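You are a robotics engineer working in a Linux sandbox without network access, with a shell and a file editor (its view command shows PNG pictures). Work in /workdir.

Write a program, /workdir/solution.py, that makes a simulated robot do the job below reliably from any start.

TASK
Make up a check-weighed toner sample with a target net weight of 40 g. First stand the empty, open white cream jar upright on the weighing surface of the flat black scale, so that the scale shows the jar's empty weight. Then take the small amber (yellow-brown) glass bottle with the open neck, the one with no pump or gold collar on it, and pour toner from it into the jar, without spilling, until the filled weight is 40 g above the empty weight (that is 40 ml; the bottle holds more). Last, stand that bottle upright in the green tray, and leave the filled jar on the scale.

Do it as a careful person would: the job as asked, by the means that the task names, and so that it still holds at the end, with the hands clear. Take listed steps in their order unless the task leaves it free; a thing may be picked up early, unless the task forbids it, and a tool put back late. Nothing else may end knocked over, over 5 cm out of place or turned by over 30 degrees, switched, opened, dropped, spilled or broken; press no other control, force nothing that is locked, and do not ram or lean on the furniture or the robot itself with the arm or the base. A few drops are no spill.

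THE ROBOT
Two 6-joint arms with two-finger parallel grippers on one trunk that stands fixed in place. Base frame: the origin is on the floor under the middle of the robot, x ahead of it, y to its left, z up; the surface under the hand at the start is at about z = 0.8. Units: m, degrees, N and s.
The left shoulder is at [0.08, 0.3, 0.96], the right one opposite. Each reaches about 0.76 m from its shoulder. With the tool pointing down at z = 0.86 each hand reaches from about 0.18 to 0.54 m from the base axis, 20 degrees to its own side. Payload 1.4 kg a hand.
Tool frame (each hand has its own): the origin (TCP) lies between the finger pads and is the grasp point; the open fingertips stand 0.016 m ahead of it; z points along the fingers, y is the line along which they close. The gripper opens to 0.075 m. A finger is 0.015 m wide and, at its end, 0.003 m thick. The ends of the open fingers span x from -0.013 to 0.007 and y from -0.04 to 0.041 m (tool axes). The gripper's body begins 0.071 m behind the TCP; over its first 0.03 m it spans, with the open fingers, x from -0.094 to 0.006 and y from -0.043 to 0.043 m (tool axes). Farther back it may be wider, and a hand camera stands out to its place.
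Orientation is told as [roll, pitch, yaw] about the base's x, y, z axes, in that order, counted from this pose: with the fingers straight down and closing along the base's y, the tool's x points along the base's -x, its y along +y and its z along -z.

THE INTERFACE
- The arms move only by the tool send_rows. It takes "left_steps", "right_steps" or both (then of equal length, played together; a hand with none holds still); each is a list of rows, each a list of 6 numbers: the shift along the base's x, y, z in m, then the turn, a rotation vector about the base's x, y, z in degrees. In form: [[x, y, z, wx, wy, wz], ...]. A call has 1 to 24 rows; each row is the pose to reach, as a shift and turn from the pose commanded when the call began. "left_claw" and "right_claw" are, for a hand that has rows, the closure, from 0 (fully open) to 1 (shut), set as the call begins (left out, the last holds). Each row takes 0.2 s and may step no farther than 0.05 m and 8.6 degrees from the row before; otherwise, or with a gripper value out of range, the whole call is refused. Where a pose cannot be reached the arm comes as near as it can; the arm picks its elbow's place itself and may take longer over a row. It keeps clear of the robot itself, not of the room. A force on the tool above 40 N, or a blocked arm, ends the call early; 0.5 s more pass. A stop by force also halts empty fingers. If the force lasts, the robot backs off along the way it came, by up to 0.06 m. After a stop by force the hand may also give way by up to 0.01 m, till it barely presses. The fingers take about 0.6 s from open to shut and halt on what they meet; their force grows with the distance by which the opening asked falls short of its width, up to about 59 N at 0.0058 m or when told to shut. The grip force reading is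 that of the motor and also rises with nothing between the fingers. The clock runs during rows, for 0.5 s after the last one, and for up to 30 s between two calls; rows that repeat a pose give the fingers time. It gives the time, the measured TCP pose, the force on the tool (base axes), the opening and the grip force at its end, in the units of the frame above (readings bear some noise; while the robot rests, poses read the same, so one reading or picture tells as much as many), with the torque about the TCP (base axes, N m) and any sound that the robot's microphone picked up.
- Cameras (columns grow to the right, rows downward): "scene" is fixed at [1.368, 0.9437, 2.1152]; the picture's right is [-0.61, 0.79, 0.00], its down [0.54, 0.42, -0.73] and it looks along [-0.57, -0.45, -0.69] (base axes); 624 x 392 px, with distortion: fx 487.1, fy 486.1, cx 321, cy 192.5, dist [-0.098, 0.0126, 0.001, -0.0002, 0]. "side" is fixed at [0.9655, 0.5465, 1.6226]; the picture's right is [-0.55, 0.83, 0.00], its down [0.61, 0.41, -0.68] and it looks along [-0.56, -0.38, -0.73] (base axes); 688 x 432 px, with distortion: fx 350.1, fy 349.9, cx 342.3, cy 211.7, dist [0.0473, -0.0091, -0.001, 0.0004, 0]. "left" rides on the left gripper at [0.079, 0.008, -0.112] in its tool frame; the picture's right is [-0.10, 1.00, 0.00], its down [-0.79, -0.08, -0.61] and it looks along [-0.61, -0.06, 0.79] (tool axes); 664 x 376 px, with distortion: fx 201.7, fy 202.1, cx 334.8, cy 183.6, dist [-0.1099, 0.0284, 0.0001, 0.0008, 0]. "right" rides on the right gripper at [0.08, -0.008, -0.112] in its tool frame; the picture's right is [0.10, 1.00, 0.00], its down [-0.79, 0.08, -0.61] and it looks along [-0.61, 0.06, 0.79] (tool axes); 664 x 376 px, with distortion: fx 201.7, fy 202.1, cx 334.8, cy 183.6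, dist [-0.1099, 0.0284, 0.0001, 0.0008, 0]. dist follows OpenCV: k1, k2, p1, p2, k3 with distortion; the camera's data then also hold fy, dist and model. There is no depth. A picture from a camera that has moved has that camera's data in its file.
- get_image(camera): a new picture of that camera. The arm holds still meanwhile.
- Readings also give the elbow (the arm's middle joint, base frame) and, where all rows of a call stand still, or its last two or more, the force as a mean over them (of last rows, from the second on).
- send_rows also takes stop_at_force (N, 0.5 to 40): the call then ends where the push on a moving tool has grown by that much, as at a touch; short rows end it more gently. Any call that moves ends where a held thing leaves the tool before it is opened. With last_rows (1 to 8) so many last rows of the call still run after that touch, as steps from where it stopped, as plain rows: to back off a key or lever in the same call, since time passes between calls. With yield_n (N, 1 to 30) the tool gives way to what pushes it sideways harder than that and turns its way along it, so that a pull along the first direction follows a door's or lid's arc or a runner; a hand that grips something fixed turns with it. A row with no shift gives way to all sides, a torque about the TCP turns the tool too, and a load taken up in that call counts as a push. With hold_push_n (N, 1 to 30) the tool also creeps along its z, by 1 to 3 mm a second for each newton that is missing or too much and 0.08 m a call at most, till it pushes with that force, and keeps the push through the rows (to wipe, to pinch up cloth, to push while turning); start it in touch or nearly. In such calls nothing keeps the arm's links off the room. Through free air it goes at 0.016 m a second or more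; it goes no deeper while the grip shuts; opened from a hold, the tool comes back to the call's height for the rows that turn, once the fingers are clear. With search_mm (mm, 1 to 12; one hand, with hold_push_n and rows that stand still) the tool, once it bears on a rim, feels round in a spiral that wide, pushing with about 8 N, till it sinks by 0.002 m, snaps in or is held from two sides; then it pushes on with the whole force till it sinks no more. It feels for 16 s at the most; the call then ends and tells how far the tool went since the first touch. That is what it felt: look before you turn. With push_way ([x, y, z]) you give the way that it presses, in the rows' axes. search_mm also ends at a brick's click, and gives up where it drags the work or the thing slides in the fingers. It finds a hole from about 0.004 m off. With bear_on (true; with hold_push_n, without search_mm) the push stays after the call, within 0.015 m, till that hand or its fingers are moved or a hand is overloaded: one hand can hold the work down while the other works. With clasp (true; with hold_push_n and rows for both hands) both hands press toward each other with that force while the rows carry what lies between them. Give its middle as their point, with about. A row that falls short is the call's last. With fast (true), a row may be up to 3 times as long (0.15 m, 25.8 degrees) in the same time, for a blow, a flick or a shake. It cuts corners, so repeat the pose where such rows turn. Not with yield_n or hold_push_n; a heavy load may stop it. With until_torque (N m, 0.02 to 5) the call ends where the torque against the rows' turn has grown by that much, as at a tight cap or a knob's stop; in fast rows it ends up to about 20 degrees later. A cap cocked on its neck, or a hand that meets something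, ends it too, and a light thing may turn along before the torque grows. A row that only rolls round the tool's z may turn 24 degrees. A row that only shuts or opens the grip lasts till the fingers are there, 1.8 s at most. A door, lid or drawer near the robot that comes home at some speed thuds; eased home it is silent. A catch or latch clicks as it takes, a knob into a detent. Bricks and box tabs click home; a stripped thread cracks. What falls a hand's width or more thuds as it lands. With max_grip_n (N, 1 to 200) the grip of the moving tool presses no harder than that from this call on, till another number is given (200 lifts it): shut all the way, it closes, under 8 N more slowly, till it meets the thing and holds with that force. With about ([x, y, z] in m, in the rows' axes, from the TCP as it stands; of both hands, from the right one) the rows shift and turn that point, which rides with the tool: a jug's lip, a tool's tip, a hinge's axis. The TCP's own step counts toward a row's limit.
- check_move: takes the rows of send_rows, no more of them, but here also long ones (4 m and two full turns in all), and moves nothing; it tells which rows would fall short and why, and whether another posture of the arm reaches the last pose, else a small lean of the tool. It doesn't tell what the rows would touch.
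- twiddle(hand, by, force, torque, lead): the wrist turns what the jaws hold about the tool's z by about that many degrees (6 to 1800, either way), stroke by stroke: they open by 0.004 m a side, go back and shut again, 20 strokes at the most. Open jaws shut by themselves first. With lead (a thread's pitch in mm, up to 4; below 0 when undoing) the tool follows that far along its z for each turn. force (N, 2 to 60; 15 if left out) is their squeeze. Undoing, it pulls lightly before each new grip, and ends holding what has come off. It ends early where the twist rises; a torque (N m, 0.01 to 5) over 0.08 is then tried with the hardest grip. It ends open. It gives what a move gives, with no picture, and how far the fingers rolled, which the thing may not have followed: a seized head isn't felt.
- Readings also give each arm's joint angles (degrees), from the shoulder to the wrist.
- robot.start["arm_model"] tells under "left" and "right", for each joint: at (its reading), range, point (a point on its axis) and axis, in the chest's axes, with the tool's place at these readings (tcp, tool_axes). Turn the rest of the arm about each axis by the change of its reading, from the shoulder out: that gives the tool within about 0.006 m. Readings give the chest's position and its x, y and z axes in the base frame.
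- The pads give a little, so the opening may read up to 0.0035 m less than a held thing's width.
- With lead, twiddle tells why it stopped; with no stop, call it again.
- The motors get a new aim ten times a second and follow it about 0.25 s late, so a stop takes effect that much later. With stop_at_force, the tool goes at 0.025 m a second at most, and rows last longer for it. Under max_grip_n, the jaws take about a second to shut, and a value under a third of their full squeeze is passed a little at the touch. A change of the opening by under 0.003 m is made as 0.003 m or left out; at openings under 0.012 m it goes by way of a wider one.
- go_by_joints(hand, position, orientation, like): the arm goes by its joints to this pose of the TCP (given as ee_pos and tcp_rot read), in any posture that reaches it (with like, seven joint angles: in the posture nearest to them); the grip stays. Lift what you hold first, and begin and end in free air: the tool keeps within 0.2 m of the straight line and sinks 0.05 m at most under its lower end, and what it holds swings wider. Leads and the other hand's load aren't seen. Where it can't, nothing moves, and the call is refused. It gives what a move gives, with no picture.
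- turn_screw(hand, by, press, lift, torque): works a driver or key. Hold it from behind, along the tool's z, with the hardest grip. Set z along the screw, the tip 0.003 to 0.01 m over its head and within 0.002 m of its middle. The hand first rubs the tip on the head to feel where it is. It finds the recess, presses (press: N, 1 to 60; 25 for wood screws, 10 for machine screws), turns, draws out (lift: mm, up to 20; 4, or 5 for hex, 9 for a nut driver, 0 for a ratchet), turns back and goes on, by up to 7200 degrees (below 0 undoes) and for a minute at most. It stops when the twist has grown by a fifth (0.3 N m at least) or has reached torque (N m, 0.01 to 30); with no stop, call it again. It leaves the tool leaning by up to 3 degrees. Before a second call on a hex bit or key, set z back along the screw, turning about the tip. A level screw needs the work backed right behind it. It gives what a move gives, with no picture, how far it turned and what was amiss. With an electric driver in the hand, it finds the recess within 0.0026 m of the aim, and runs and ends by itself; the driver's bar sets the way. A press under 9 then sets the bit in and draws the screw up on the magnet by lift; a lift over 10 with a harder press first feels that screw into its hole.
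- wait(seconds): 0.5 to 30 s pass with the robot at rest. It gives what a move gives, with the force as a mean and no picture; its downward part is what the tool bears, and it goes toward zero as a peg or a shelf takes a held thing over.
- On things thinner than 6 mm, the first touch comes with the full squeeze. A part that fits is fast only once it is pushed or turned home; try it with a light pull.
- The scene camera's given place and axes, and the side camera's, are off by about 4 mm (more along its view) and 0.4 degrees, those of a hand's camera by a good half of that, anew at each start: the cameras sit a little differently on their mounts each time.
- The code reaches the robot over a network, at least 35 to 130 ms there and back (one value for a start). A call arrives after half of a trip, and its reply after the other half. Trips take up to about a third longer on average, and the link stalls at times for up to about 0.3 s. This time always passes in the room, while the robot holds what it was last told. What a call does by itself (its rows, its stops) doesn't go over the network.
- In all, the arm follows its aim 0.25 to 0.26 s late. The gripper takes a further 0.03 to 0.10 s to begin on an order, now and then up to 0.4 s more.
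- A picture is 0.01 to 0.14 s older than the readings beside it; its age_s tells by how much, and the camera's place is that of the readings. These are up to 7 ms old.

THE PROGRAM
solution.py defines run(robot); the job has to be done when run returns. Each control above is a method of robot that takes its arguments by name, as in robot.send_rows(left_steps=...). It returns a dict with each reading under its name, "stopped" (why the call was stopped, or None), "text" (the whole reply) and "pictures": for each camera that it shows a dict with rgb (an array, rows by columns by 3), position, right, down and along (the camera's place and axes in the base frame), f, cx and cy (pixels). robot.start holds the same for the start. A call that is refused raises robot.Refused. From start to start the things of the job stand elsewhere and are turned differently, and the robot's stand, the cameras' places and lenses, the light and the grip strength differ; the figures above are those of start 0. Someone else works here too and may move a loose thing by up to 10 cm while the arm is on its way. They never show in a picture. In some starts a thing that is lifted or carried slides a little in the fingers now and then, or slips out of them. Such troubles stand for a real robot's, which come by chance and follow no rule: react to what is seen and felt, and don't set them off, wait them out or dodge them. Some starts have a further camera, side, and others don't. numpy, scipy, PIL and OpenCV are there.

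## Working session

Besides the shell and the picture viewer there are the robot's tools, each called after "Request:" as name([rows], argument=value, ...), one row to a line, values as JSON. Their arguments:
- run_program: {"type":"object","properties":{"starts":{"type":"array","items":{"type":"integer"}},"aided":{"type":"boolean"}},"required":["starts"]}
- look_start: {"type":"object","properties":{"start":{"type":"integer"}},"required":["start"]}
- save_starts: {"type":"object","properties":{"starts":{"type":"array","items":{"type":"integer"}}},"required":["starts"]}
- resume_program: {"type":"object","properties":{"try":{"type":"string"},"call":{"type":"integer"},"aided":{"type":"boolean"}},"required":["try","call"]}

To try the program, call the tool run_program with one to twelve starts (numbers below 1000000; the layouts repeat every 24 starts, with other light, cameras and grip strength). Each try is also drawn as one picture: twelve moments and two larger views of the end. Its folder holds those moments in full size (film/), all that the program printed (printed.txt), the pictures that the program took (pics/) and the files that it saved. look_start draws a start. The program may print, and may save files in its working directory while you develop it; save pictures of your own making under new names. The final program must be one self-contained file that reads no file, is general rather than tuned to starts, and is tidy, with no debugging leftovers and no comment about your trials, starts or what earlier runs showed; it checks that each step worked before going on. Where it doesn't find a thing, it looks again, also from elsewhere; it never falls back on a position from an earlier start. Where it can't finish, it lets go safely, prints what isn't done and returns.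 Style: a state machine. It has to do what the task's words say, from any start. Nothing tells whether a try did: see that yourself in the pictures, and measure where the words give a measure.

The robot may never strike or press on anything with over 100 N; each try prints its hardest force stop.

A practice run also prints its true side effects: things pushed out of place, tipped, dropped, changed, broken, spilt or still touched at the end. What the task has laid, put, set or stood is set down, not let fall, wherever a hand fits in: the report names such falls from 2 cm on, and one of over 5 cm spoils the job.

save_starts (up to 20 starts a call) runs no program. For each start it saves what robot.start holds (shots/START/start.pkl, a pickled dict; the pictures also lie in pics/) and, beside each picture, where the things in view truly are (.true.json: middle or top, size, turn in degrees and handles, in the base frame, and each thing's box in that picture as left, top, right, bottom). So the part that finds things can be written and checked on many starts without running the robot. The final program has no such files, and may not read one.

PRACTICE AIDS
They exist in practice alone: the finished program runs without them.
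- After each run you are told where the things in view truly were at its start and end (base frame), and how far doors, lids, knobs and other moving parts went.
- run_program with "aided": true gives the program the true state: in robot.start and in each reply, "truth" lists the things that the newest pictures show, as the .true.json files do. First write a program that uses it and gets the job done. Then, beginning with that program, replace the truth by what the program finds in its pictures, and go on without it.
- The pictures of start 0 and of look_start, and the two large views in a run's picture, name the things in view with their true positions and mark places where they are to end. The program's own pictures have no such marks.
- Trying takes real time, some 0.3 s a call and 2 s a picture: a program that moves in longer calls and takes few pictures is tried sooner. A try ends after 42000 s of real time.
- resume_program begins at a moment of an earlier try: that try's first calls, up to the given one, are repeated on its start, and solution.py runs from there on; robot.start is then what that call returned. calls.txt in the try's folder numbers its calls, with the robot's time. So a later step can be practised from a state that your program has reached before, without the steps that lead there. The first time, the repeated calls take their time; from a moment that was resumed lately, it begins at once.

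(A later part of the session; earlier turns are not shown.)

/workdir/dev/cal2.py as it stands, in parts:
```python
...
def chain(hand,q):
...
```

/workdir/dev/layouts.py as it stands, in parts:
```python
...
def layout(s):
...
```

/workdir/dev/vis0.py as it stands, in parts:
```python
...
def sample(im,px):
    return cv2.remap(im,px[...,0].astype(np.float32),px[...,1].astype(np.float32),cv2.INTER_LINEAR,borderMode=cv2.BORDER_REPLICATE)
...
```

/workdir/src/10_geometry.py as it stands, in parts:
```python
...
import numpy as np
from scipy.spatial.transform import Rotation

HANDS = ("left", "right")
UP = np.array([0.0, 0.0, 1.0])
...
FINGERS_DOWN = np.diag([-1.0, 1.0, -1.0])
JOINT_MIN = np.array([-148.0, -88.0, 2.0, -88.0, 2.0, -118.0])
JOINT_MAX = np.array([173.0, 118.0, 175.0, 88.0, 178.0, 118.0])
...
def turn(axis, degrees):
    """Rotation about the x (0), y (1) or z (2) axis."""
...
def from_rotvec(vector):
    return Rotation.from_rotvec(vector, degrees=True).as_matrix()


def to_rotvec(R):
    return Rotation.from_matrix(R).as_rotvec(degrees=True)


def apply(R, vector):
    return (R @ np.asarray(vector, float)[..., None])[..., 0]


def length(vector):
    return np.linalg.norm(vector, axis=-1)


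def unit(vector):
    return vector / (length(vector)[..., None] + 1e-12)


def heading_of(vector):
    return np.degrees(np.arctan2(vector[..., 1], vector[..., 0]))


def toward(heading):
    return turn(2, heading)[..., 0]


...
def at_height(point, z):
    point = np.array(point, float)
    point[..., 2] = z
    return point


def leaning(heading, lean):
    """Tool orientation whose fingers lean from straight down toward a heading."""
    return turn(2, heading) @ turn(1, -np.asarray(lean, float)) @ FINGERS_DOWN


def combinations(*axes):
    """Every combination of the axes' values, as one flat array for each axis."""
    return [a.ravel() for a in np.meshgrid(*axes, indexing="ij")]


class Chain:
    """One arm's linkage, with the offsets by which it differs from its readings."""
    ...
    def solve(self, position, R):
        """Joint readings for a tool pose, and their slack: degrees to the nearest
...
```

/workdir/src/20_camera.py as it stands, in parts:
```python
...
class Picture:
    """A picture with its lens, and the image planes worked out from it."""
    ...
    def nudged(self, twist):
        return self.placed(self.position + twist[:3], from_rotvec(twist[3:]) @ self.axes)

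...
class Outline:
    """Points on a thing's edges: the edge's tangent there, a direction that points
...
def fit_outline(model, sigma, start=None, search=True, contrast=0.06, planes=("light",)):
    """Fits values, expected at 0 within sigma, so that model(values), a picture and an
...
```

View /workdir/view/a.png

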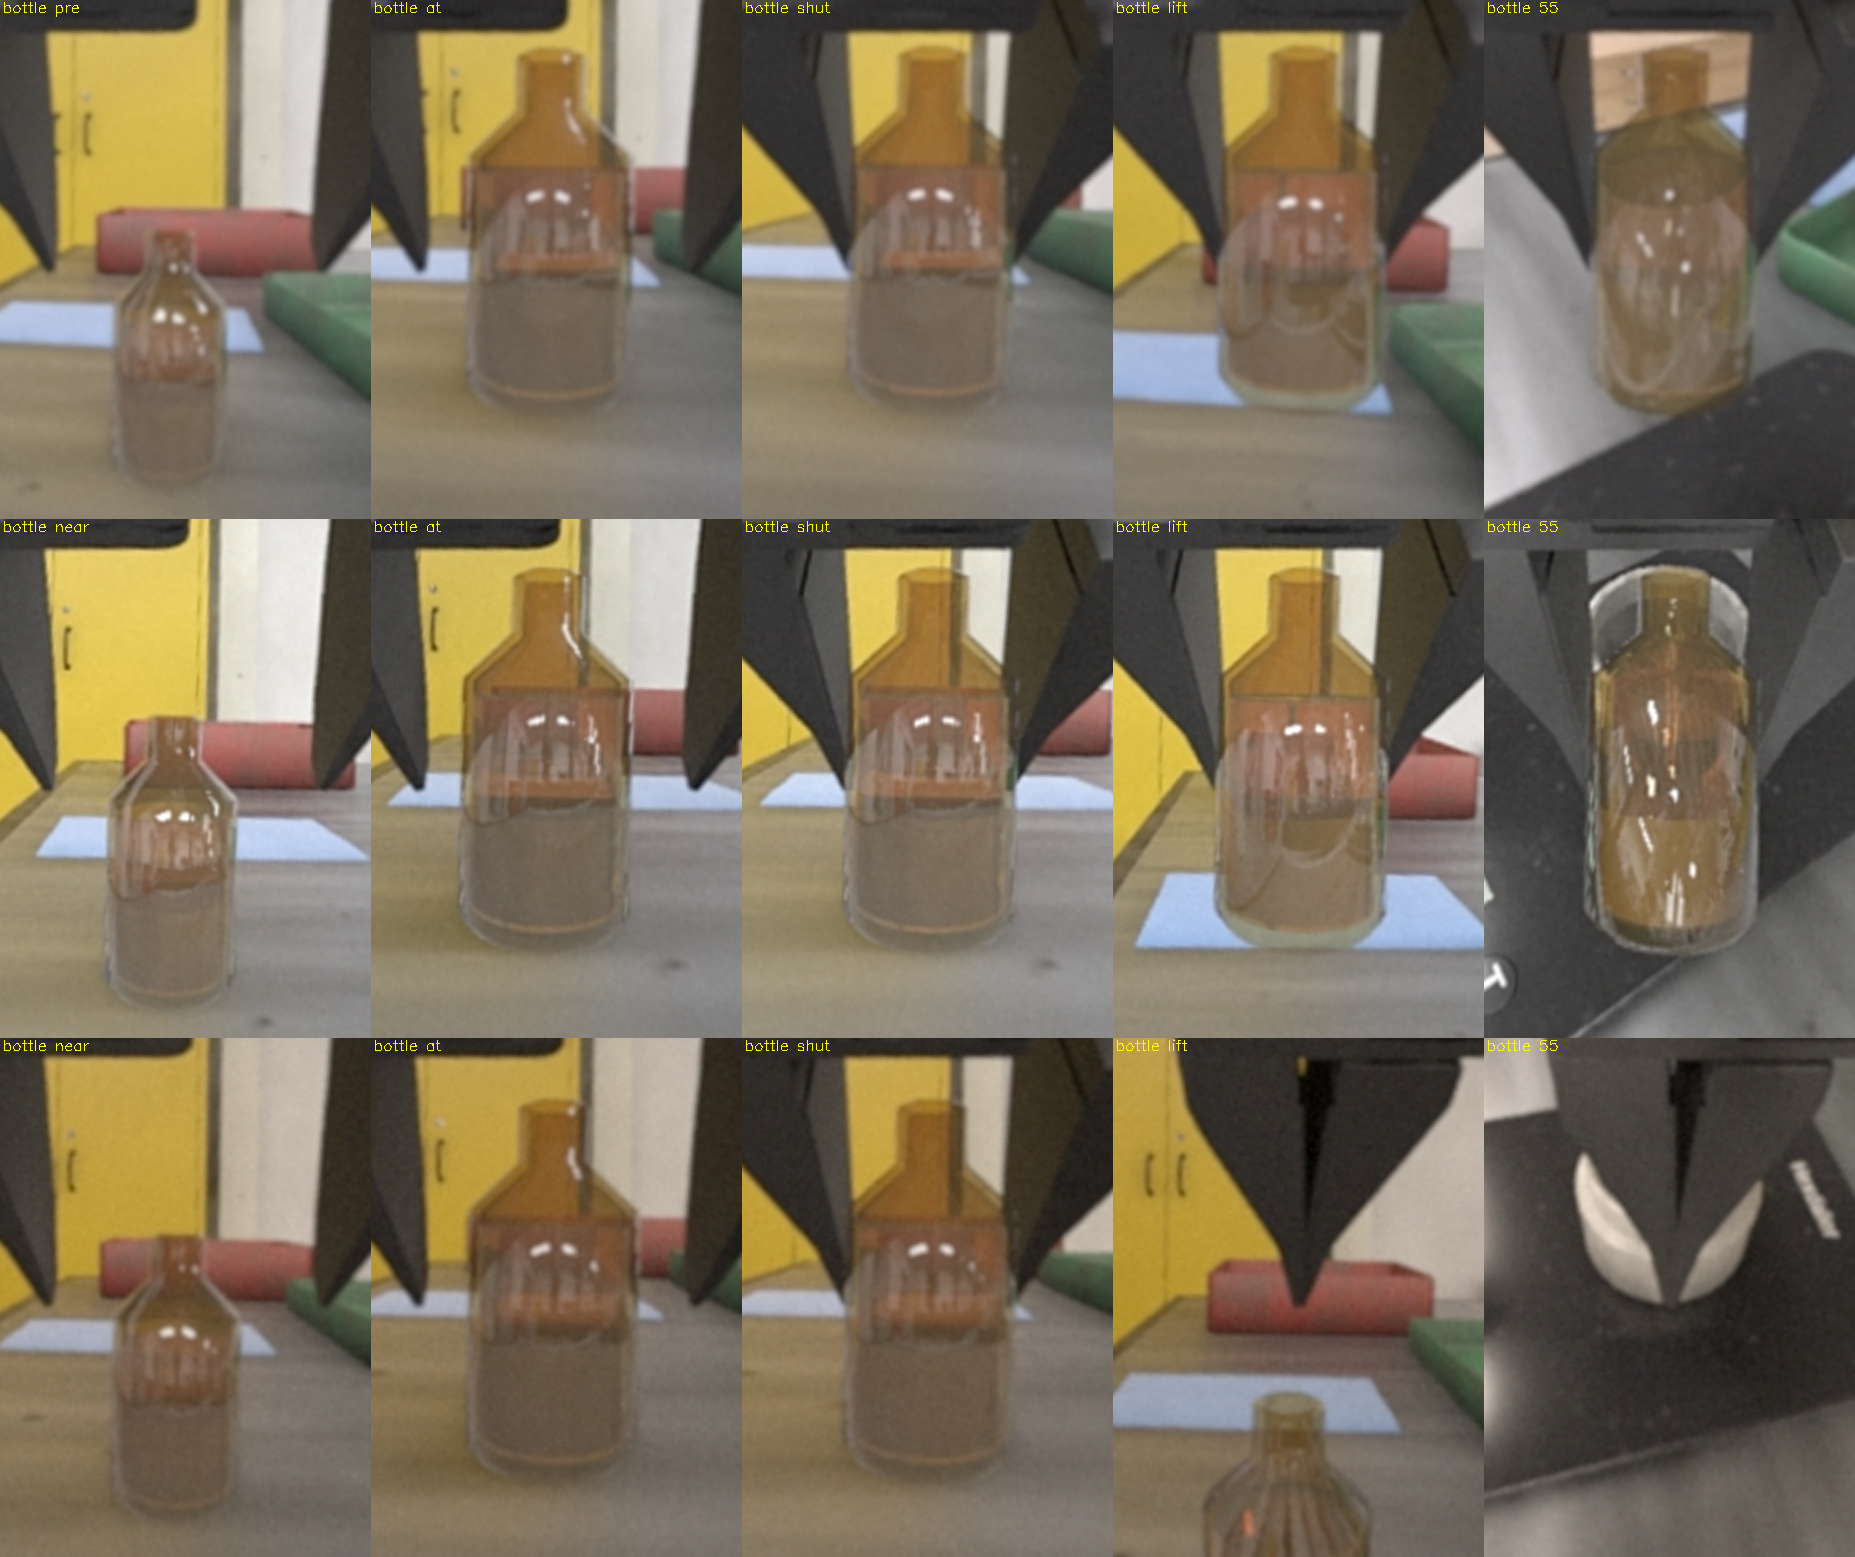

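```bash
cd /workdir && cat > src/30_things.py <<'E'
# ----------------------------------------------------------------------------
# The shapes of the things of the job
# ----------------------------------------------------------------------------

TABLE = 0.8


def rounded_rectangle(width, depth, radius, spacing):
    """Points round a rectangle with rounded corners, and their outward normals."""
    points, normals = [], []
    for quarter, (across, along) in enumerate([(width, depth), (depth, width)] * 2):
        R = turn(2, 90 * quarter)
        count = round((along - 2 * radius) / spacing)
        for share in (np.arange(count) + 0.5) / count - 0.5:
            points.append(R @ [across / 2, (along - 2 * radius) * share, 0])
            normals.append(R[:, 0])
        for way in toward([15, 45, 75]) if radius > spacing / 2 else []:
            points.append(R @ ([across / 2 - radius, along / 2 - radius, 0] + radius * way))
            normals.append(R @ way)
    return np.array(points), np.array(normals)


def ring_of_spheres(radius, z, size):
    """Spheres (x, y, z, radius) that fill out a round body's edge at one height."""
    return [(*((radius - size) * way + z * UP), size) for way in toward(np.arange(0, 360, 45))]


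def block_distance(points, size, corner, top, wall=None):
    """Distance from an upright block with rounded corners, or from its wall alone."""
    flat = np.abs(points[..., :2]) - (np.asarray(size) / 2 - corner)
    side = length(np.maximum(flat, 0)) + np.minimum(flat.max(-1), 0) - corner
    if wall is not None:
        side = np.abs(side + wall / 2) - wall / 2
    return prism_distance(side, points[..., 2] - top)


def prism_distance(side, above):
    outside = np.hypot(np.maximum(side, 0), np.maximum(above, 0))
    return outside + np.minimum(np.maximum(side, above), 0)


class Thing:
    """Where a thing is, or a stack of places where it may be: its foot's middle and its axes."""

    def __init__(self, foot, axes=np.eye(3)):
        self.foot, self.axes = np.asarray(foot, float), axes

    def at(self, local):
        return self.foot + apply(self.axes, local)

    def local(self, point):
        return (point - self.foot) @ self.axes

    def slid(self, dx, dy, yaw=0.0):
        return type(self)(self.foot + [dx, dy, 0.0], turn(2, yaw) @ self.axes)

    def seen_from(self, position, R):
        """The thing in the frame of a tool at this pose."""
        return type(self)((self.foot - position) @ R, R.T @ self.axes)

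    def carried_by(self, position, R):
        """The thing, given in the tool's frame, when the tool is at this pose."""
        return type(self)(position + R @ self.foot, R @ self.axes)

    def tool_for(self, foot, axes):
        """The tool's pose that brings the thing, given in the tool's frame, to a place."""
        R = axes @ self.axes.T
        return foot - R @ self.foot, R

    @property
    def tilt(self):
        return np.degrees(np.arccos(np.clip(self.axes[..., 2, 2], -1.0, 1.0)))

    def outline(self, eye):
        points, tangents, outward, polarity = self.edges(self.local(eye))
        return Outline(self.at(points), tangents @ self.axes.T, outward @ self.axes.T, polarity)


class Stand(Thing):
    """The robot's own plate, mast and shoulders."""

    def distance(self, points):
        shoulders = np.abs(points - [0.06, 0.0, 0.0]) - [0.0, 0.3, 0.0]
        return np.minimum.reduce([
            block_distance(points - [0.04, 0.0, 0.0], [0.25, 0.87], 0.0, 0.865),
            block_distance(points - [-0.05, 0.0, 0.0], 0.08, 0.04, 2.0),
            block_distance(shoulders, 0.13, 0.065, 1.01)])


class Scale(Thing):
    """Its x runs along the display's text, its y from the display to the pan."""

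    NAME = "scale"
    SIZE, HEIGHT = np.array([0.17, 0.22]), 0.018
    PAN, PAN_SIZE = np.array([0.0, 0.018, HEIGHT]), np.array([0.146, 0.14])
    DISPLAY, DISPLAY_SIZE = np.array([0.0, -0.086, 0.0184]), np.array([0.061, 0.025])
    RIM = rounded_rectangle(0.1685, 0.2187, 0.02, 0.008)
    WINDOW = rounded_rectangle(*DISPLAY_SIZE, 0.001, 0.004)

    def edges(self, eye):
        rim, out = self.RIM
        far = ((eye - rim) * out).sum(1) < 0
        points = np.r_[rim[far] + 0.0166 * UP, self.WINDOW[0] + self.DISPLAY]
        outward = np.r_[out[far], self.WINDOW[1]]
        polarity = np.where(np.arange(len(points)) < far.sum(), 1, -1)
        return points, np.cross(UP, outward), outward, polarity

    def distance(self, points):
        return block_distance(self.local(points), self.SIZE, 0.02, self.HEIGHT + 0.003)

    def carries(self, jar):
        off = np.abs(self.local(jar.foot) - self.PAN)
        return off[2] < 0.005 and (off[:2] < self.PAN_SIZE / 2 - 0.025).all()


class Tray(Thing):
    NAME = "tray"
    SIZE, HEIGHT, FLOOR = np.array([0.24, 0.18]), 0.035, 0.004
    RIM = rounded_rectangle(*SIZE, 0.016, 0.012)
    BOTTOM = rounded_rectangle(*(SIZE - 0.012), 0.016, 0.012)

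    def edges(self, eye):
        (rim, rim_out), (bottom, bottom_out) = self.RIM, self.BOTTOM
        far = ((eye - rim) * rim_out).sum(1) < 0.15 * eye[2]
        near = ((eye - bottom) * bottom_out).sum(1) > 0.25 * eye[2]
        points = np.r_[rim[far] + (self.HEIGHT - 0.001) * UP, bottom[near] + 0.001 * UP]
        outward = np.r_[rim_out[far], bottom_out[near]]
        return points, np.cross(UP, outward), outward, -np.ones(len(points))

    def distance(self, points):
        return block_distance(self.local(points), self.SIZE, 0.016, self.HEIGHT, wall=0.008)

    def carries(self, bottle):
        return (np.abs(self.local(bottle.foot))[:2] < self.SIZE / 2 - 0.02).all()


class Vessel(Thing):
    """A round thing. SIDES are stretches of its wall (radius and height of both ends, number
    of points); ARCS are half circles (radius, height, 1 on the eye's side or -1 beyond,
    polarity, number of points)."""

    def edges(self, eye):
        facing, reach = heading_of(eye), max(length(eye[:2]), 1e-3)
        parts = []
        for r0, z0, r1, z1, count in self.SIDES:
            share = ((np.arange(count) + 0.5) / count)[:, None]
            grazing = (r0 + (r1 - r0) / (z1 - z0) * (eye[2] - z0)) / reach
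            for side in (-1, 1) if abs(grazing) < 0.8 else ():
                way = toward(np.full(count, facing + side * math.degrees(math.acos(grazing))))
                along = (r1 - r0) * way + (z1 - z0) * UP
                parts.append((r0 * way + z0 * UP + share * along, unit(along), way, np.zeros(count)))
        for radius, z, side, polarity, count in self.ARCS:
            flip = 1.0 if eye[2] > z else -1.0
            way = side * flip * toward(facing + np.linspace(-60, 60, count))
            outward = way + (UP if z > self.HEIGHT / 2 else -UP) * (polarity == 0)
            parts.append((radius * way + z * UP, np.cross(UP, way), outward, np.full(count, polarity)))
        return [np.concatenate(column) for column in zip(*parts)]

    def distance(self, points):
        points = self.local(points)
        off_axis = length(points[..., :2])
        return np.min([prism_distance(off_axis - r, points[..., 2] - z) for r, z in self.STEPS], 0)


class Jar(Vessel):
    NAME = "jar"
    RADIUS, HEIGHT = 0.034, 0.056
    GRIP_HEIGHT, GRIP_FORCE = 0.032, 25
    STEPS = [(RADIUS, 0.041), (0.03, HEIGHT)]
    SIDES = [(RADIUS, 0.004, RADIUS, 0.038, 6)]
    ARCS = [(0.033, 0.0015, 1, 0, 9), (0.03, HEIGHT, -1, 0, 9), (0.0265, HEIGHT, 1, 1, 9)]
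    SPHERES = np.array(ring_of_spheres(0.035, 0.01, 0.012) + ring_of_spheres(0.034, 0.04, 0.016))


class Bottle(Vessel):
    NAME = "bottle"
    RADIUS, HEIGHT, MOUTH = 0.022, 0.088, 0.008
    GRIP_HEIGHT, GRIP_FORCE = 0.045, 40
    STEPS = [(RADIUS, 0.061), (0.016, 0.068), (0.01, HEIGHT)]
    SIDES = [(RADIUS, 0.004, RADIUS, 0.058, 8), (RADIUS, 0.058, 0.0095, 0.072, 4),
             (0.0095, 0.073, 0.0095, HEIGHT, 4)]
    ARCS = [(0.021, 0.001, 1, 0, 7), (0.009, HEIGHT, -1, 0, 5)]
    SPHERES = np.array(ring_of_spheres(0.023, 0.005, 0.006) + ring_of_spheres(RADIUS, 0.055, 0.008)
                       + [(0, 0, z, RADIUS) for z in (0.022, 0.035, 0.048)] + [(0, 0, 0.08, 0.012)])


E
cat > src/40_arm.py <<'E'
# ----------------------------------------------------------------------------
# The arms: readings, self-calibration and moves
# ----------------------------------------------------------------------------

OPEN = 0.075
# Spread of the joint offsets, the shoulder's shift, and the camera's shift and turn.
ERROR_SPREAD = np.array([1, 0.6, 0.6, 3, 3, 3, 0.015, 0.015, 0.01] + [0.002] * 3 + [0.25] * 3)
VIEW_SPREAD = np.array([0.001] * 3 + [0.25] * 3)
# A finger as rows of spheres: tool z, their places along tool x, and the finger's thickness.
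FINGER = [(0.012, (0.002, -0.006), 0.006), (0.0, (0.002, -0.008, -0.016), 0.008),
          (-0.015, (0.0, -0.015, -0.028), 0.012), (-0.03, (-0.002, -0.022, -0.042), 0.017),
          (-0.045, (-0.005, -0.03, -0.056), 0.024), (-0.058, (-0.006, -0.044, -0.082), 0.025)]


class Trouble(Exception):
    """A step of the job has not worked."""


class Slipped(Trouble):
    """The hand no longer holds what it held."""


def twist_between(first, second):
    return np.concatenate([second[0] - first[0], to_rotvec(second[1] @ first[1].T)], -1)


def gripper_spheres(gap, sign):
    """Fingers, body, motor, stalk and camera, as (x, y, z, radius) in the tool's frame."""
    fingers = [(x, side * (gap + thickness) / 2, z, thickness / 2)
               for z, places, thickness in FINGER for x in places for side in (-1, 1)]
    body = [(x, y, -0.082, 0.019) for x in (-0.012, -0.044, -0.076) for y in (-0.026, 0, 0.026)]
    motor = [(-0.044, 0.0, z, 0.036) for z in (-0.105, -0.135)]
    camera = [(x, -0.008 * sign, -0.12, r) for x, r in ((0.02, 0.015), (0.05, 0.012), (0.086, 0.019))]
    return np.array(fingers + body + motor + camera)


class Arm:
    def __init__(self, robot, reading, hand):
        self.robot, self.reading, self.hand = robot, reading, hand
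        self.nominal = Chain(hand)
        self.aim, self.goal, self.lead = self.read_pose, self.joints, np.zeros(6)
        self.grip = None
        self.tried = []
        self.forget()
        picture, (position, R) = self.snap(), self.read_pose
        self.mount = (picture.position - position) @ R, R.T @ picture.axes

    # Where it is

    @property
    def read_pose(self):
        R = Rotation.from_euler("xyz", self.reading[f"{self.hand}_tcp_rot"], degrees=True)
        return np.array(self.reading[f"{self.hand}_ee_pos"]), R.as_matrix() @ FINGERS_DOWN

    @property
    def joints(self):
        return self.nominal.solve(*self.read_pose)[0]

    @property
    def pose(self):
        return self.chain.pose(self.joints)

    @property
    def gap(self):
        return self.reading[f"{self.hand}_finger_gap"]

    @property
    def held(self):
        return self.grip.carried_by(*self.pose)

    def spheres(self, joints, grip=None):
        """Spheres that cover the arm's links (the first seven), what it holds, and the gripper."""
        (shoulder, elbow, forearm, wrist, tcp), R = self.chain.links(joints)
        links = [(shoulder + elbow) / 2, *np.linspace(elbow, forearm, 5), wrist]
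        tool = gripper_spheres(2 * grip.RADIUS if grip else OPEN, self.chain.sign)
        if grip:
            tool = np.r_[np.c_[grip.at(grip.SPHERES[:, :3]), grip.SPHERES[:, 3]], tool]
        centres = np.concatenate(
            [np.stack(links, -2), tcp[..., None, :] + tool[:, :3] @ R.swapaxes(-1, -2)], -2)
        radii = np.r_[0.05, 0.06, 0.05, 0.045, 0.04, 0.045, 0.055, tool[:, 3]]
        return np.concatenate([centres, np.ones_like(centres[..., :1]) * radii[:, None]], -1)

    # The camera, and what its views of the scale tell about the arm

    def snap(self):
        return Picture(self.robot.get_image(camera=self.hand)["pictures"][self.hand])

    def forget(self):
        self.sightings, self.misfit = [], 0.0
        self.error, self.covariance = np.zeros(15), np.diag(ERROR_SPREAD ** 2)
        self.chain = self.nominal

    def camera_pose(self, joints, error=None):
        error = self.error if error is None else error
        position, R = Chain(self.hand, error).pose(joints)
        place, axes = self.mount
        return position + R @ (place + error[9:12]), R @ from_rotvec(error[12:]) @ axes

    def camera_jacobian(self, joints):
        pose, steps = self.camera_pose(joints), ERROR_SPREAD * 1e-3
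        moved = [self.camera_pose(joints, self.error + step) for step in np.diag(steps)]
        return np.stack([twist_between(pose, other) for other in moved], 1) / steps

    def sight(self, picture, scale):
        """Refines the arm's error from a picture of the scale; tells whether it was seen."""
        jacobian = self.camera_jacobian(self.joints)
        sigma = np.sqrt(np.diag(jacobian @ self.covariance @ jacobian.T)) + 2 * VIEW_SPREAD
        outline = scale.outline(picture.position)
        fit = fit_outline(lambda twist: (picture.nudged(twist), outline), sigma)
        log('  sight', self.hand, round(fit.support, 2), round(fit.visible, 2), fit.values * ([1e3] * 3 + [1] * 3))  #DEV
        if fit.support < 0.65 or fit.visible < 0.6:
            return False
        seen = picture.nudged(fit.values)
        scatter = np.linalg.inv(fit.information + np.diag(0.01 / sigma ** 2))
        weight = np.linalg.inv(scatter + np.diag(VIEW_SPREAD ** 2))
        self.sightings.append((self.joints, (seen.position, seen.axes), weight))
        for _ in range(4):
            self.refine_error()
        log('  error', round(self.misfit, 1), (self.error * ([1] * 6 + [1e3] * 6 + [1] * 3)).round(1))  #DEV
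        return True

    def refine_error(self):
        information, pull = np.diag(ERROR_SPREAD ** -2), -self.error / ERROR_SPREAD ** 2
        self.misfit = 0.0
        for joints, pose, weight in self.sightings:
            miss = twist_between(self.camera_pose(joints), pose)
            jacobian = self.camera_jacobian(joints)
            information += jacobian.T @ weight @ jacobian
            pull += jacobian.T @ weight @ miss
            self.misfit = max(self.misfit, miss @ weight @ miss)
        self.covariance = np.linalg.inv(information)
        self.error = self.error + self.covariance @ pull
        self.chain = Chain(self.hand, self.error)

    # Moves. The arm is meant to be at `goal`; it is commanded to `aim`, which lies beyond
    # the goal by `lead`, to make up for sag and friction.

    @property
    def miss(self):
        return twist_between(self.read_pose, self.nominal.pose(self.goal))

    def paced(self, waypoints, pace):
        """Joints for each row through the waypoints, easing in and out; pace 1 is the longest rows."""
        corners = np.vstack([self.goal, waypoints])
        path = np.vstack([np.linspace(a, b, 30) for a, b in zip(corners, corners[1:])])
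        position, R = self.nominal.pose(path)
        steps = np.maximum(length(np.diff(position, axis=0)) / 0.035,
                           length(to_rotvec(R[1:] @ R[:-1].swapaxes(1, 2))) / 7.0)
        progress = np.r_[0.0, np.cumsum(steps / pace + 1e-9)]
        count = np.arange(math.ceil(min(progress[-1] + 2, 2 * progress[-1])))
        speed = np.minimum(np.minimum(count, count[::-1]) + 1, 3)
        marks = np.cumsum(speed) / speed.sum() * progress[-1]
        return np.stack([np.interp(marks, progress, q) for q in path.T], 1)

    def can_follow(self, waypoints):
        """Asks the robot whether its own limits let it through the waypoints."""
        path = self.paced(waypoints, 1.0)
        path = path[::-math.ceil(len(path) / 24)][::-1]
        rows = twist_between(self.aim, self.nominal.pose(path))
        try:
            reply = self.robot.check_move(**{f"{self.hand}_steps": rows.tolist()})
        except self.robot.Refused:
            log('  CHECK refused')  #DEV
            return False
        if any("fall short" in key for key in reply): log('  CHECK', reply['text'][:200], np.round(waypoints[-1]))  #DEV
        return not any("fall short" in key for key in reply)

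    def follow(self, waypoints, pace=1.0, lead=None):
        path = self.paced(waypoints, pace)
        limit = np.array([0.025] * 3 + [3.0] * 3)
        lead = self.lead if lead is None else np.clip(lead, -limit, limit)
        change = lead - self.lead
        change /= max(1.0, length(change[:3]) / 0.012 / len(path), length(change[3:]) / 1.2 / len(path))
        leads = np.linspace(self.lead, self.lead + change, len(path) + 1)[1:]
        position, R = self.nominal.pose(path)
        self.goal, self.lead = path[-1], leads[-1]
        self.send(position + leads[:, :3], from_rotvec(leads[:, 3:]) @ R)

    def send(self, position, R, **options):
        for first in range(0, len(position), 24):
            part = position[first:first + 24], R[first:first + 24]
            rows = twist_between(self.aim, part)
            reply = self.robot.send_rows(**{f"{self.hand}_steps": rows.tolist()}, **options)
            self.reading.update(reply)
            self.aim = part[0][-1], part[1][-1]
            log(f"   {self.hand[0]} t={reply['t']} n={len(rows)} p={self.pose[0]} miss={(self.miss * ([1e3] * 3 + [1] * 3)).round(1)} lead={(self.lead[:3] * 1e3).round(0)} gap={self.gap}", reply['stopped'] or '', *[v for k, v in reply.items() if 'reach' in k or 'sound' in k or 'heard' in k])  #DEV
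            if reply["stopped"] or any("out of reach" in key for key in reply):
                self.aim, self.goal, self.lead = self.read_pose, self.joints, np.zeros(6)
                self.check_grip()
                raise Trouble(f"the {self.hand} arm was stopped on its way")
            self.check_grip()

    def settle(self, tolerance=0.002, tries=3):
        """Leads the aim past the goal by as much as the arm stays short of it."""
        for _ in range(tries):
            if length(self.miss[:3]) < tolerance and length(self.miss[3:]) < 600 * tolerance:
                break
            self.follow([self.goal], lead=self.lead + self.miss)

    def work_fingers(self, closure, **options):
        self.send(*[np.array([part] * 2) for part in self.aim], **{f"{self.hand}_claw": closure}, **options)

    def check_grip(self):
        if self.grip and self.gap < 2 * self.grip.RADIUS - 0.012:
            name, self.grip = self.grip.NAME, None
            raise Slipped(f"the {name} slipped out of the {self.hand} hand")

    def let_go(self):
        self.grip = None
        for _ in range(3):
            if self.gap < OPEN - 0.001:
                self.work_fingers(0.0)


E
cat > src/50_planning.py <<'E'
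# ----------------------------------------------------------------------------
# Planning: many candidate postures are tried on a model of the room
# ----------------------------------------------------------------------------

CELL = 0.005
MAP_X, MAP_Y = np.arange(0.15, 1.0, CELL), np.arange(-0.75, 0.75, CELL)
MAP = np.stack([*np.meshgrid(MAP_X, MAP_Y, indexing="ij"), np.full((len(MAP_X), len(MAP_Y)), TABLE)], -1)
CLUTTER_TOP = TABLE + 0.105
POUR_TILTS = np.array([58.0, 66.0, 74.0, 82.0, 90.0, 97.0, 104.0])


class Room:
    """What an arm has to keep clear of: known things, spheres (the other arm), and
    clutter, given as each map cell's distance from the nearest unknown thing."""

    def __init__(self, things, clutter, spheres=np.zeros((0, 4))):
        self.things, self.clutter, self.spheres = things, clutter, spheres

    def clearance(self, spheres):
        """Least distance of an arm's spheres from known things, and from clutter."""
        centres, radii = spheres[..., :3], spheres[..., 3]
        free = np.min([centres[..., 2] - TABLE] + [thing.distance(centres) for thing in self.things], 0)
        gaps = [free - radii, (Stand(np.zeros(3)).distance(centres) - radii)[..., 5:] - 0.01,
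                length(centres[..., :6, :] - centres[..., -1:, :]) - radii[..., :6] - 0.02]
        if len(self.spheres):
            bulky = radii.reshape(-1, radii.shape[-1])[0] > 0.005
            own, other = centres[..., bulky, :].reshape(-1, 3), self.spheres
            apart = (cdist(own, other[:, :3]) - other[:, 3]).min(1).reshape(radii[..., bulky].shape)
            gaps.append(apart - radii[..., bulky] - 0.035)
        cells = (centres[..., 1::-1] - [MAP_Y[0], MAP_X[0]]) / CELL
        clutter = prism_distance(sample(self.clutter, cells), centres[..., 2] - CLUTTER_TOP) - radii
        return np.concatenate(gaps, -1).min(-1), clutter.min(-1)


def shortfall(value, least, ample):
    """A cost that is 0 from `ample` up, grows to 1 at `least` and is infinite below it."""
    return np.where(value < least, np.inf, np.clip((ample - value) / (ample - least), 0, 1) ** 2)


class Plan:
    """The cheapest of some candidate paths, given as tool poses (steps x candidates)."""

    def __init__(self, arm, room, position, R, cost=0.0, grip=None, least=0.002, ample=0.02):
        joints, slack = arm.chain.solve(position, R)
        cost = cost + shortfall(slack.min(0), 1.0, 12.0)
        for tried in arm.tried:
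            cost = cost + 2.0 * np.exp(-(length(joints[0] - tried) / 25.0) ** 2)
        self.arm, self.cost = arm, np.inf
        order = np.argsort(cost)
        for batch in np.array_split(order, math.ceil(len(order) / 40)):
            if cost[batch[0]] >= self.cost:
                break
            known, clutter = [c.min(0) for c in room.clearance(arm.spheres(joints[:, batch], grip))]
            total = cost[batch] + shortfall(known, least, ample) + np.clip((ample - clutter) / 0.03, 0, 3)
            if total.min() < self.cost:
                self.cost, self.index = total.min(), batch[total.argmin()]
                self.joints = joints[:, self.index]
                self.note = (round(slack[:, self.index].min()), round(known[total.argmin()] * 1e3), round(clutter[total.argmin()] * 1e3))  #DEV

    def needed_for(self, purpose):
        if self.cost == np.inf:
            raise Trouble(f"the {self.arm.hand} arm has no safe way to {purpose}")
        log('  plan', purpose, self.arm.hand, round(self.cost, 2), self.note, self.joints[0].round(0))  #DEV
        return self


def ideal_grip(kind, lean):
    """A vessel in the tool's frame, its x being the way that the fingers lean."""
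    return kind(np.zeros(3)).seen_from(kind.GRIP_HEIGHT * UP, leaning(0.0, lean))


def plan_pick(arm, room, thing, lean):
    """A straight way in along the fingers; the plan also tells their heading."""
    swing = np.arange(-120.0, 121.0, 6.0)
    heading = heading_of(thing.foot - arm.chain.base) + swing
    R = leaning(heading, lean)
    back = np.array([0.1, 0.065, 0.03, 0.0, 0.02])[:, None, None]
    rise = np.array([0.015, 0.0, 0.0, 0.0, 0.04])[:, None, None]
    position = thing.foot + (thing.GRIP_HEIGHT + rise) * UP - back * R[..., 2]
    plan = Plan(arm, room, position, R, 0.5 * (swing / 90.0) ** 2, ample=0.015)
    if plan.cost < np.inf:
        plan.heading = heading[plan.index]
    return plan


def plan_put(arm, room, grip, spots, cost):
    """A way down to just over one of the spots; at long reach it starts a little tipped."""
    spot, swing, tip = combinations(np.arange(len(spots)), np.arange(-90.0, 91.0, 10.0), [0.0, 8.0, 16.0])
    heading = heading_of(spots[spot] - arm.chain.base) + swing
    share = np.array([1.0, 0.7, 0.4, 0.0])[:, None]
    foot = spots[spot] + (0.012 + 0.043 * share)[..., None] * UP
    poses = grip.tool_for(foot, turn(2, heading) @ turn(1, -tip * share))
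    plan = Plan(arm, room, *poses, cost[spot] + 0.5 * (swing / 90.0) ** 2 + tip / 100.0, grip, 0.005, 0.015)
    if plan.cost < np.inf:
        plan.spot, plan.heading = spots[spot[plan.index]], heading[plan.index]
    return plan


def pouring_pose(grip, jar, way, tilt, rise=0.0):
    """The tool's pose that tilts the bottle with its lip over the jar and its shoulder just
    clear of the rim. The way is the heading of the pour, its change with each degree of
    tilt, and the bottle's roll about its own axis."""
    heading, drift, roll = way
    tipped = turn(2, heading + drift * (tilt - 85.0)) @ turn(1, tilt)
    over_rim = np.interp(tilt, [58.0, 74.0, 90.0, 104.0], [0.045, 0.03, 0.021, 0.017]) + rise
    lip = jar.foot + (jar.HEIGHT + over_rim)[..., None] * UP
    return grip.tool_for(lip - tipped @ [Bottle.MOUTH, 0.0, Bottle.HEIGHT], tipped @ turn(2, roll))


def plan_pour(arm, room, grip, jar):
    ways = combinations(np.arange(0.0, 360.0, 6.0), [-0.6, -0.3, 0.0, 0.3, 0.6], np.arange(-40.0, 41.0, 10.0))
    tilts, rise = np.r_[POUR_TILTS[0], POUR_TILTS][:, None], np.eye(len(POUR_TILTS) + 1, 1) * 0.025
    cost = 0.5 * ways[1] ** 2 + 0.6 * (ways[2] / 40.0) ** 2
    plan = Plan(arm, room, *pouring_pose(grip, jar, ways, tilts, rise), cost, grip, 0.002, 0.007)
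    if plan.cost < np.inf:
        plan.way = [values[plan.index] for values in ways]
    return plan


def plan_view(arm, room, target, distances, judge, spins=(0.0,), asides=(0.0,)):
    """A posture whose camera sees the target past the fingers; judge(camera, axes, joints) costs it."""
    swing, lean, spin, aside, distance = combinations(
        np.arange(-75.0, 76.0, 15.0), np.arange(-10.0, 51.0, 10.0), spins, asides, distances)
    R = leaning(heading_of(target - arm.chain.base) + swing, lean) @ turn(2, spin)
    axes = R @ arm.mount[1]
    ray = unit(np.stack([np.tan(np.radians(aside)), np.full(len(aside), -0.45), np.ones(len(aside))], 1))
    camera = target - distance[:, None] * apply(axes, ray)
    position = camera - R @ arm.mount[0]
    cost = judge(camera, axes, arm.chain.solve(position, R)[0])
    return Plan(arm, room, position[None], R[None], cost, arm.grip, 0.02, 0.035)


def routes(arm, room, goal):
    """Waypoints to the goal, best first: straight in the joints, or raised on the way."""
    random, count = np.random.default_rng(len(arm.tried)), 160
    start = arm.goal
    shares = np.stack([random.uniform(0.0, 0.4, count), random.uniform(0.6, 1.0, count)], 1)
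    size = np.linspace(0.0, 1.0, count)[:, None] ** 0.8
    shoulder, elbow = random.uniform(-40, 0, (count, 2)) * size, random.uniform(-30, 20, (count, 2)) * size
    detour = random.normal(0.0, 10.0, (count, 2, 6)) * size[..., None]
    detour[..., 1:4] = np.stack([shoulder, elbow, -(shoulder + elbow) * random.uniform(0, 1, (count, 2))], -1)
    vias = np.clip(start + shares[..., None] * (goal - start) + detour,
                   np.minimum.reduce([JOINT_MIN + [4, 4, 25, 4, 4, 4], start, goal]),
                   np.maximum.reduce([JOINT_MAX - 4, start, goal]))
    ends = arm.chain.pose(np.array([start, goal]))
    end_room = room.clearance(arm.spheres(np.array([start, goal]), arm.grip))
    steepest = max(35.0, arm.grip.carried_by(*ends).tilt.max() + 1.0) if arm.grip else None
    passable = []
    for batch in np.split(vias, [1, 10, 30, 60, 110]):
        corners = [np.broadcast_to(start, batch[:, 0].shape), batch[:, 0], batch[:, 1], goal]
        path = np.concatenate([np.linspace(a, b, n) for a, b, n in zip(corners, corners[1:], (8, 14, 8))])
        position, R = arm.chain.pose(path)
        lack = np.zeros(len(batch))
        for free, at_ends, weight in zip(room.clearance(arm.spheres(path, arm.grip)), end_room, (1.0, 0.6)):
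            wanted = (at_ends + 0.15 * length(position[..., None, :] - ends[0])).min(-1)
            lack = np.maximum(lack, weight * (np.minimum(wanted, 0.03) - free).max(0))
        if arm.grip:
            lack[arm.grip.carried_by(position, R).tilt.max(0) > steepest] = np.inf
        for via, missing in zip(batch, lack):
            if missing < 0.003:
                yield [*via, goal]
            elif missing < 0.012:
                passable.append((missing, [*via, goal]))
    for _, waypoints in sorted(passable, key=lambda entry: entry[0]):
        log('  route lacks', _)  #DEV
        yield waypoints


E
sed -i 's/^from scipy.spatial.transform import Rotation/from scipy.spatial.distance import cdist\nfrom scipy.spatial.transform import Rotation/' src/10_geometry.py
cat >> dev/lib.py <<'E'
VERBOSE=False
def log(*a):
    if VERBOSE:print(*a)
class Stub:
    def __init__(s,n=0): s.start=pickle.load(open(f'/workdir/shots/{n}/start.pkl','rb'))
    def get_image(s,camera): return s.start
def things_of(s):
    from layouts import layout
    L=layout(s)
    return Scale(at_height(L['scale'],.8),turn(2,L['yaw'])),Jar(L['jar']),Bottle(L['bottle']),Tray(at_height(L['tray'],.8),turn(2,L['trayyaw']))
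E
cat > dev/feas2.py <<'E'
from lib import *
import time
r=Stub();arms=[Arm(r,dict(r.start),h) for h in HANDS];free=np.ones(MAP.shape[:2],np.float32)
for s in range(24):
    scale,jar,bottle,tray=things_of(s);t=time.time();line=f'{s:2d}'
    u,v=combinations(np.linspace(-.075,.075,11),np.linspace(-.045,.045,7));spots=tray.at(np.c_[u,v,0*u+.004]);sc=.3*np.maximum((u/.075)**4,(v/.045)**4)
    for a in arms:
        best=[]
        for lean in(20,30,40,50,58):
            p=plan_pick(a,Room([scale,bottle,tray],free),jar,lean);q=plan_put(a,Room([scale,bottle,tray],free),ideal_grip(Jar,lean),scale.at(scale.PAN)[None],np.zeros(1))
            best.append((round(p.cost+q.cost+((lean-28)/40)**2,2),lean))
        line+=f' | {a.hand[0]} jar {min(best)[0]},{min(best)[1]}';best=[]
        for lean in(38,44,50,56):
            p=plan_pick(a,Room([scale,tray],free),bottle,lean);g=ideal_grip(Bottle,lean)
            for off in(0,.03):
                J=Jar(scale.at(scale.PAN)+off*unit(at_height(a.chain.base-scale.foot,0)));room=Room([scale,J,tray],free)
                w=plan_pour(a,room,g,J);q=plan_put(a,room,g,spots,sc)
                best.append((min(p.cost,9)+min(w.cost,20)+min(q.cost,9)+off*10,lean,off,' '.join(f'{x.cost:.1f}{getattr(x,"note",())[:2]}'.replace(' ','') for x in(p,w,q)),getattr(w,'way',[0])))
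        b=min(best,key=lambda b:b[0]);line+=f' bottle {b[0]:.1f} {b[1]} {b[2]} {b[3]} {[float(x) for x in b[4]]}'
    print(line,round(time.time()-t))
E
python3 dev/feas2.py
```

```text
Traceback (most recent call last):
  File "/workdir/dev/feas2.py", line 1, in <module>
    from lib import *
  File "/workdir/dev/lib.py", line 5, in <module>
    exec(compile(_src,'solution_src','exec'),globals())
    ~~~~^^^^^^^^^^^^^^^^^^^^^^^^^^^^^^^^^^^^^^^^^^^^^^^
  File "solution_src", line 497, in <module>
  File "solution_src", line 506, in Bottle
NameError: name 'RADIUS' is not defined
```

```bash
cd /workdir && python3 - <<'E'
s=open('src/30_things.py').read()
s=s.replace("+ [(0, 0, z, RADIUS) for z in (0.022, 0.035, 0.048)] + [(0, 0, 0.08, 0.012)])","+ [(0, 0, z, 0.022) for z in (0.022, 0.035, 0.048)] + [(0, 0, 0.08, 0.012)])")
open('src/30_things.py','w').write(s)
E
time python3 dev/feas2.py
```

```text
 0 | l jar 0.64,30 bottle 0.0 56 0 0.0(14,14) 0.0(16,7) 0.0(12,15) [234.0, 0.0, 0.0] | r jar 0.73,30 bottle 19.0 56 0.03 inf() 0.7(5,5) inf() [156.0, 0.0, -20.0] 1
 1 | l jar 0.64,30 bottle 0.4 56 0 0.0(42,22) 0.1(9,7) 0.3(8,15) [210.0, 0.0, 10.0] | r jar 0.64,30 bottle 0.2 56 0 0.1(10,17) 0.0(12,7) 0.1(11,15) [294.0, 0.0, 10.0] 1
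 2 | l jar 1.96,58 bottle 0.1 56 0 0.0(27,22) 0.0(12,7) 0.1(12,15) [228.0, 0.0, 10.0] | r jar 0.64,30 bottle 10.4 56 0 inf() 0.3(9,5) 1.0(3,15) [144.0, 0.0, -20.0] 1
 3 | l jar 0.64,30 bottle 0.1 56 0 0.0(17,22) 0.0(17,7) 0.1(11,15) [78.0, 0.0, -10.0] | r jar 0.73,40 bottle 38.0 38 0 inf() inf() inf() [0.0] 1
 4 | l jar 0.64,30 bottle 0.0 56 0 0.0(17,22) 0.0(20,7) 0.0(12,15) [54.0, 0.0, -10.0] | r jar 0.64,30 bottle 0.2 56 0 0.0(47,16) 0.0(11,7) 0.1(14,15) [150.0, 0.0, -10.0] 1
 5 | l jar inf,20 bottle 9.7 56 0.03 0.0(38,22) 0.4(7,5) inf() [210.0, 0.0, 20.0] | r jar 0.64,30 bottle 0.1 56 0 0.0(33,22) 0.0(20,7) 0.1(10,15) [282.0, 0.0, 10.0] 1
 6 | l jar inf,20 bottle 20.0 56 0 0.0(16,22) inf() 0.0(13,15) [0.0] | r jar 0.74,40 bottle 29.0 56 0 0.0(17,22) inf() inf() [0.0] 1
 7 | l jar 0.64,30 bottle 0.0 56 0 0.0(41,22) 0.0(12,7) 0.0(12,15) [66.0, 0.0, -10.0] | r jar 0.65,30 bottle 0.0 50 0 0.0(42,15) 0.0(14,7) 0.0(12,15) [288.0, 0.0, 0.0] 1
 8 | l jar 0.64,30 bottle 0.1 50 0 0.1(19,20) 0.0(10,7) 0.0(13,15) [66.0, 0.0, 0.0] | r jar 0.66,30 bottle 0.0 56 0 0.0(41,22) 0.0(14,7) 0.0(19,15) [294.0, 0.0, 0.0] 1
 9 | l jar 0.64,30 bottle 0.1 56 0 0.0(14,16) 0.0(10,7) 0.0(15,15) [216.0, 0.0, 0.0] | r jar 0.64,30 bottle 9.1 56 0 inf() 0.0(13,7) 0.1(14,15) [306.0, 0.0, 10.0] 1
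10 | l jar 0.98,50 bottle 0.2 56 0 0.0(34,22) 0.2(8,7) 0.1(13,15) [198.0, 0.0, 10.0] | r jar 0.64,30 bottle 0.0 56 0 0.0(32,22) 0.0(17,7) 0.0(21,15) [300.0, 0.0, 0.0] 1
11 | l jar 0.94,50 bottle 0.1 56 0 0.0(23,22) 0.0(18,7) 0.0(11,15) [228.0, 0.0, 10.0] | r jar 0.65,30 bottle 9.0 56 0 inf() 0.0(14,7) 0.0(12,15) [288.0, 0.0, 10.0] 1
12 | l jar inf,20 bottle 20.9 56 0 0.0(13,21) inf() 0.8(5,14) [0.0] | r jar 0.64,30 bottle 0.1 56 0 0.0(49,22) 0.0(13,7) 0.1(10,15) [132.0, 0.0, -10.0] 1
13 | l jar 0.73,40 bottle 0.1 50 0 0.1(19,18) 0.0(13,7) 0.0(14,15) [72.0, 0.0, 0.0] | r jar 0.64,30 bottle 0.4 56 0 0.0(40,20) 0.0(12,7) 0.3(12,14) [306.0, 0.0, 10.0] 1
14 | l jar 2.21,58 bottle 0.0 56 0 0.0(45,22) 0.0(13,7) 0.0(13,15) [78.0, 0.0, -10.0] | r jar 0.73,40 bottle 19.3 56 0.03 inf() 1.0(3,5) inf() [294.0, 0.0, 20.0] 1
15 | l jar 1.99,58 bottle 0.2 56 0 0.0(13,17) 0.2(8,7) 0.0(12,15) [78.0, 0.0, -10.0] | r jar 0.64,30 bottle 0.6 56 0 0.0(57,22) 0.3(20,5) 0.3(13,15) [138.0, 0.0, -20.0] 1
16 | l jar inf,20 bottle 20.1 56 0 0.1(19,22) inf() 0.0(11,15) [0.0] | r jar 1.18,50 bottle 29.0 44 0 0.0(22,32) inf() inf() [0.0] 1
17 | l jar 0.64,30 bottle 0.1 50 0 0.1(14,20) 0.0(19,7) 0.0(21,15) [216.0, 0.0, 0.0] | r jar 0.66,30 bottle 0.0 50 0 0.0(50,19) 0.0(13,7) 0.0(13,15) [144.0, 0.0, 0.0] 1
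18 | l jar 0.64,30 bottle 0.0 56 0 0.0(12,15) 0.0(11,7) 0.0(12,15) [72.0, 0.0, 0.0] | r jar 0.64,30 bottle 0.2 56 0 0.0(55,19) 0.0(12,7) 0.2(10,15) [294.0, 0.0, 10.0] 1
19 | l jar inf,20 bottle 20.1 56 0 0.0(24,22) inf() 0.1(9,15) [0.0] | r jar 0.94,50 bottle 29.0 38 0 0.0(47,31) inf() inf() [0.0] 1
20 | l jar 0.64,30 bottle 0.1 50 0 0.1(25,18) 0.0(18,7) 0.0(13,15) [66.0, 0.0, 0.0] | r jar 0.64,30 bottle 0.3 56 0 0.0(21,16) 0.1(10,7) 0.2(10,15) [156.0, 0.0, -10.0] 1
21 | l jar inf,20 bottle 29.0 38 0 0.0(34,31) inf() inf() [0.0] | r jar 0.64,30 bottle 0.1 56 0 0.0(17,22) 0.0(12,7) 0.1(11,15) [270.0, 0.0, 0.0] 1
22 | l jar 0.97,50 bottle 0.6 56 0 0.1(21,19) 0.3(17,5) 0.2(11,15) [60.0, 0.0, -20.0] | r jar 0.64,30 bottle 0.2 56 0 0.0(27,22) 0.2(7,7) 0.0(13,15) [282.0, 0.0, 10.0] 1
23 | l jar 0.79,40 bottle 0.0 56 0 0.0(32,22) 0.0(13,7) 0.0(10,15) [246.0, 0.0, 0.0] | r jar 0.73,40 bottle 38.0 38 0 inf() inf() inf() [0.0] 1
real	0m25.326s
user	0m24.733s
sys	0m0.750s
```

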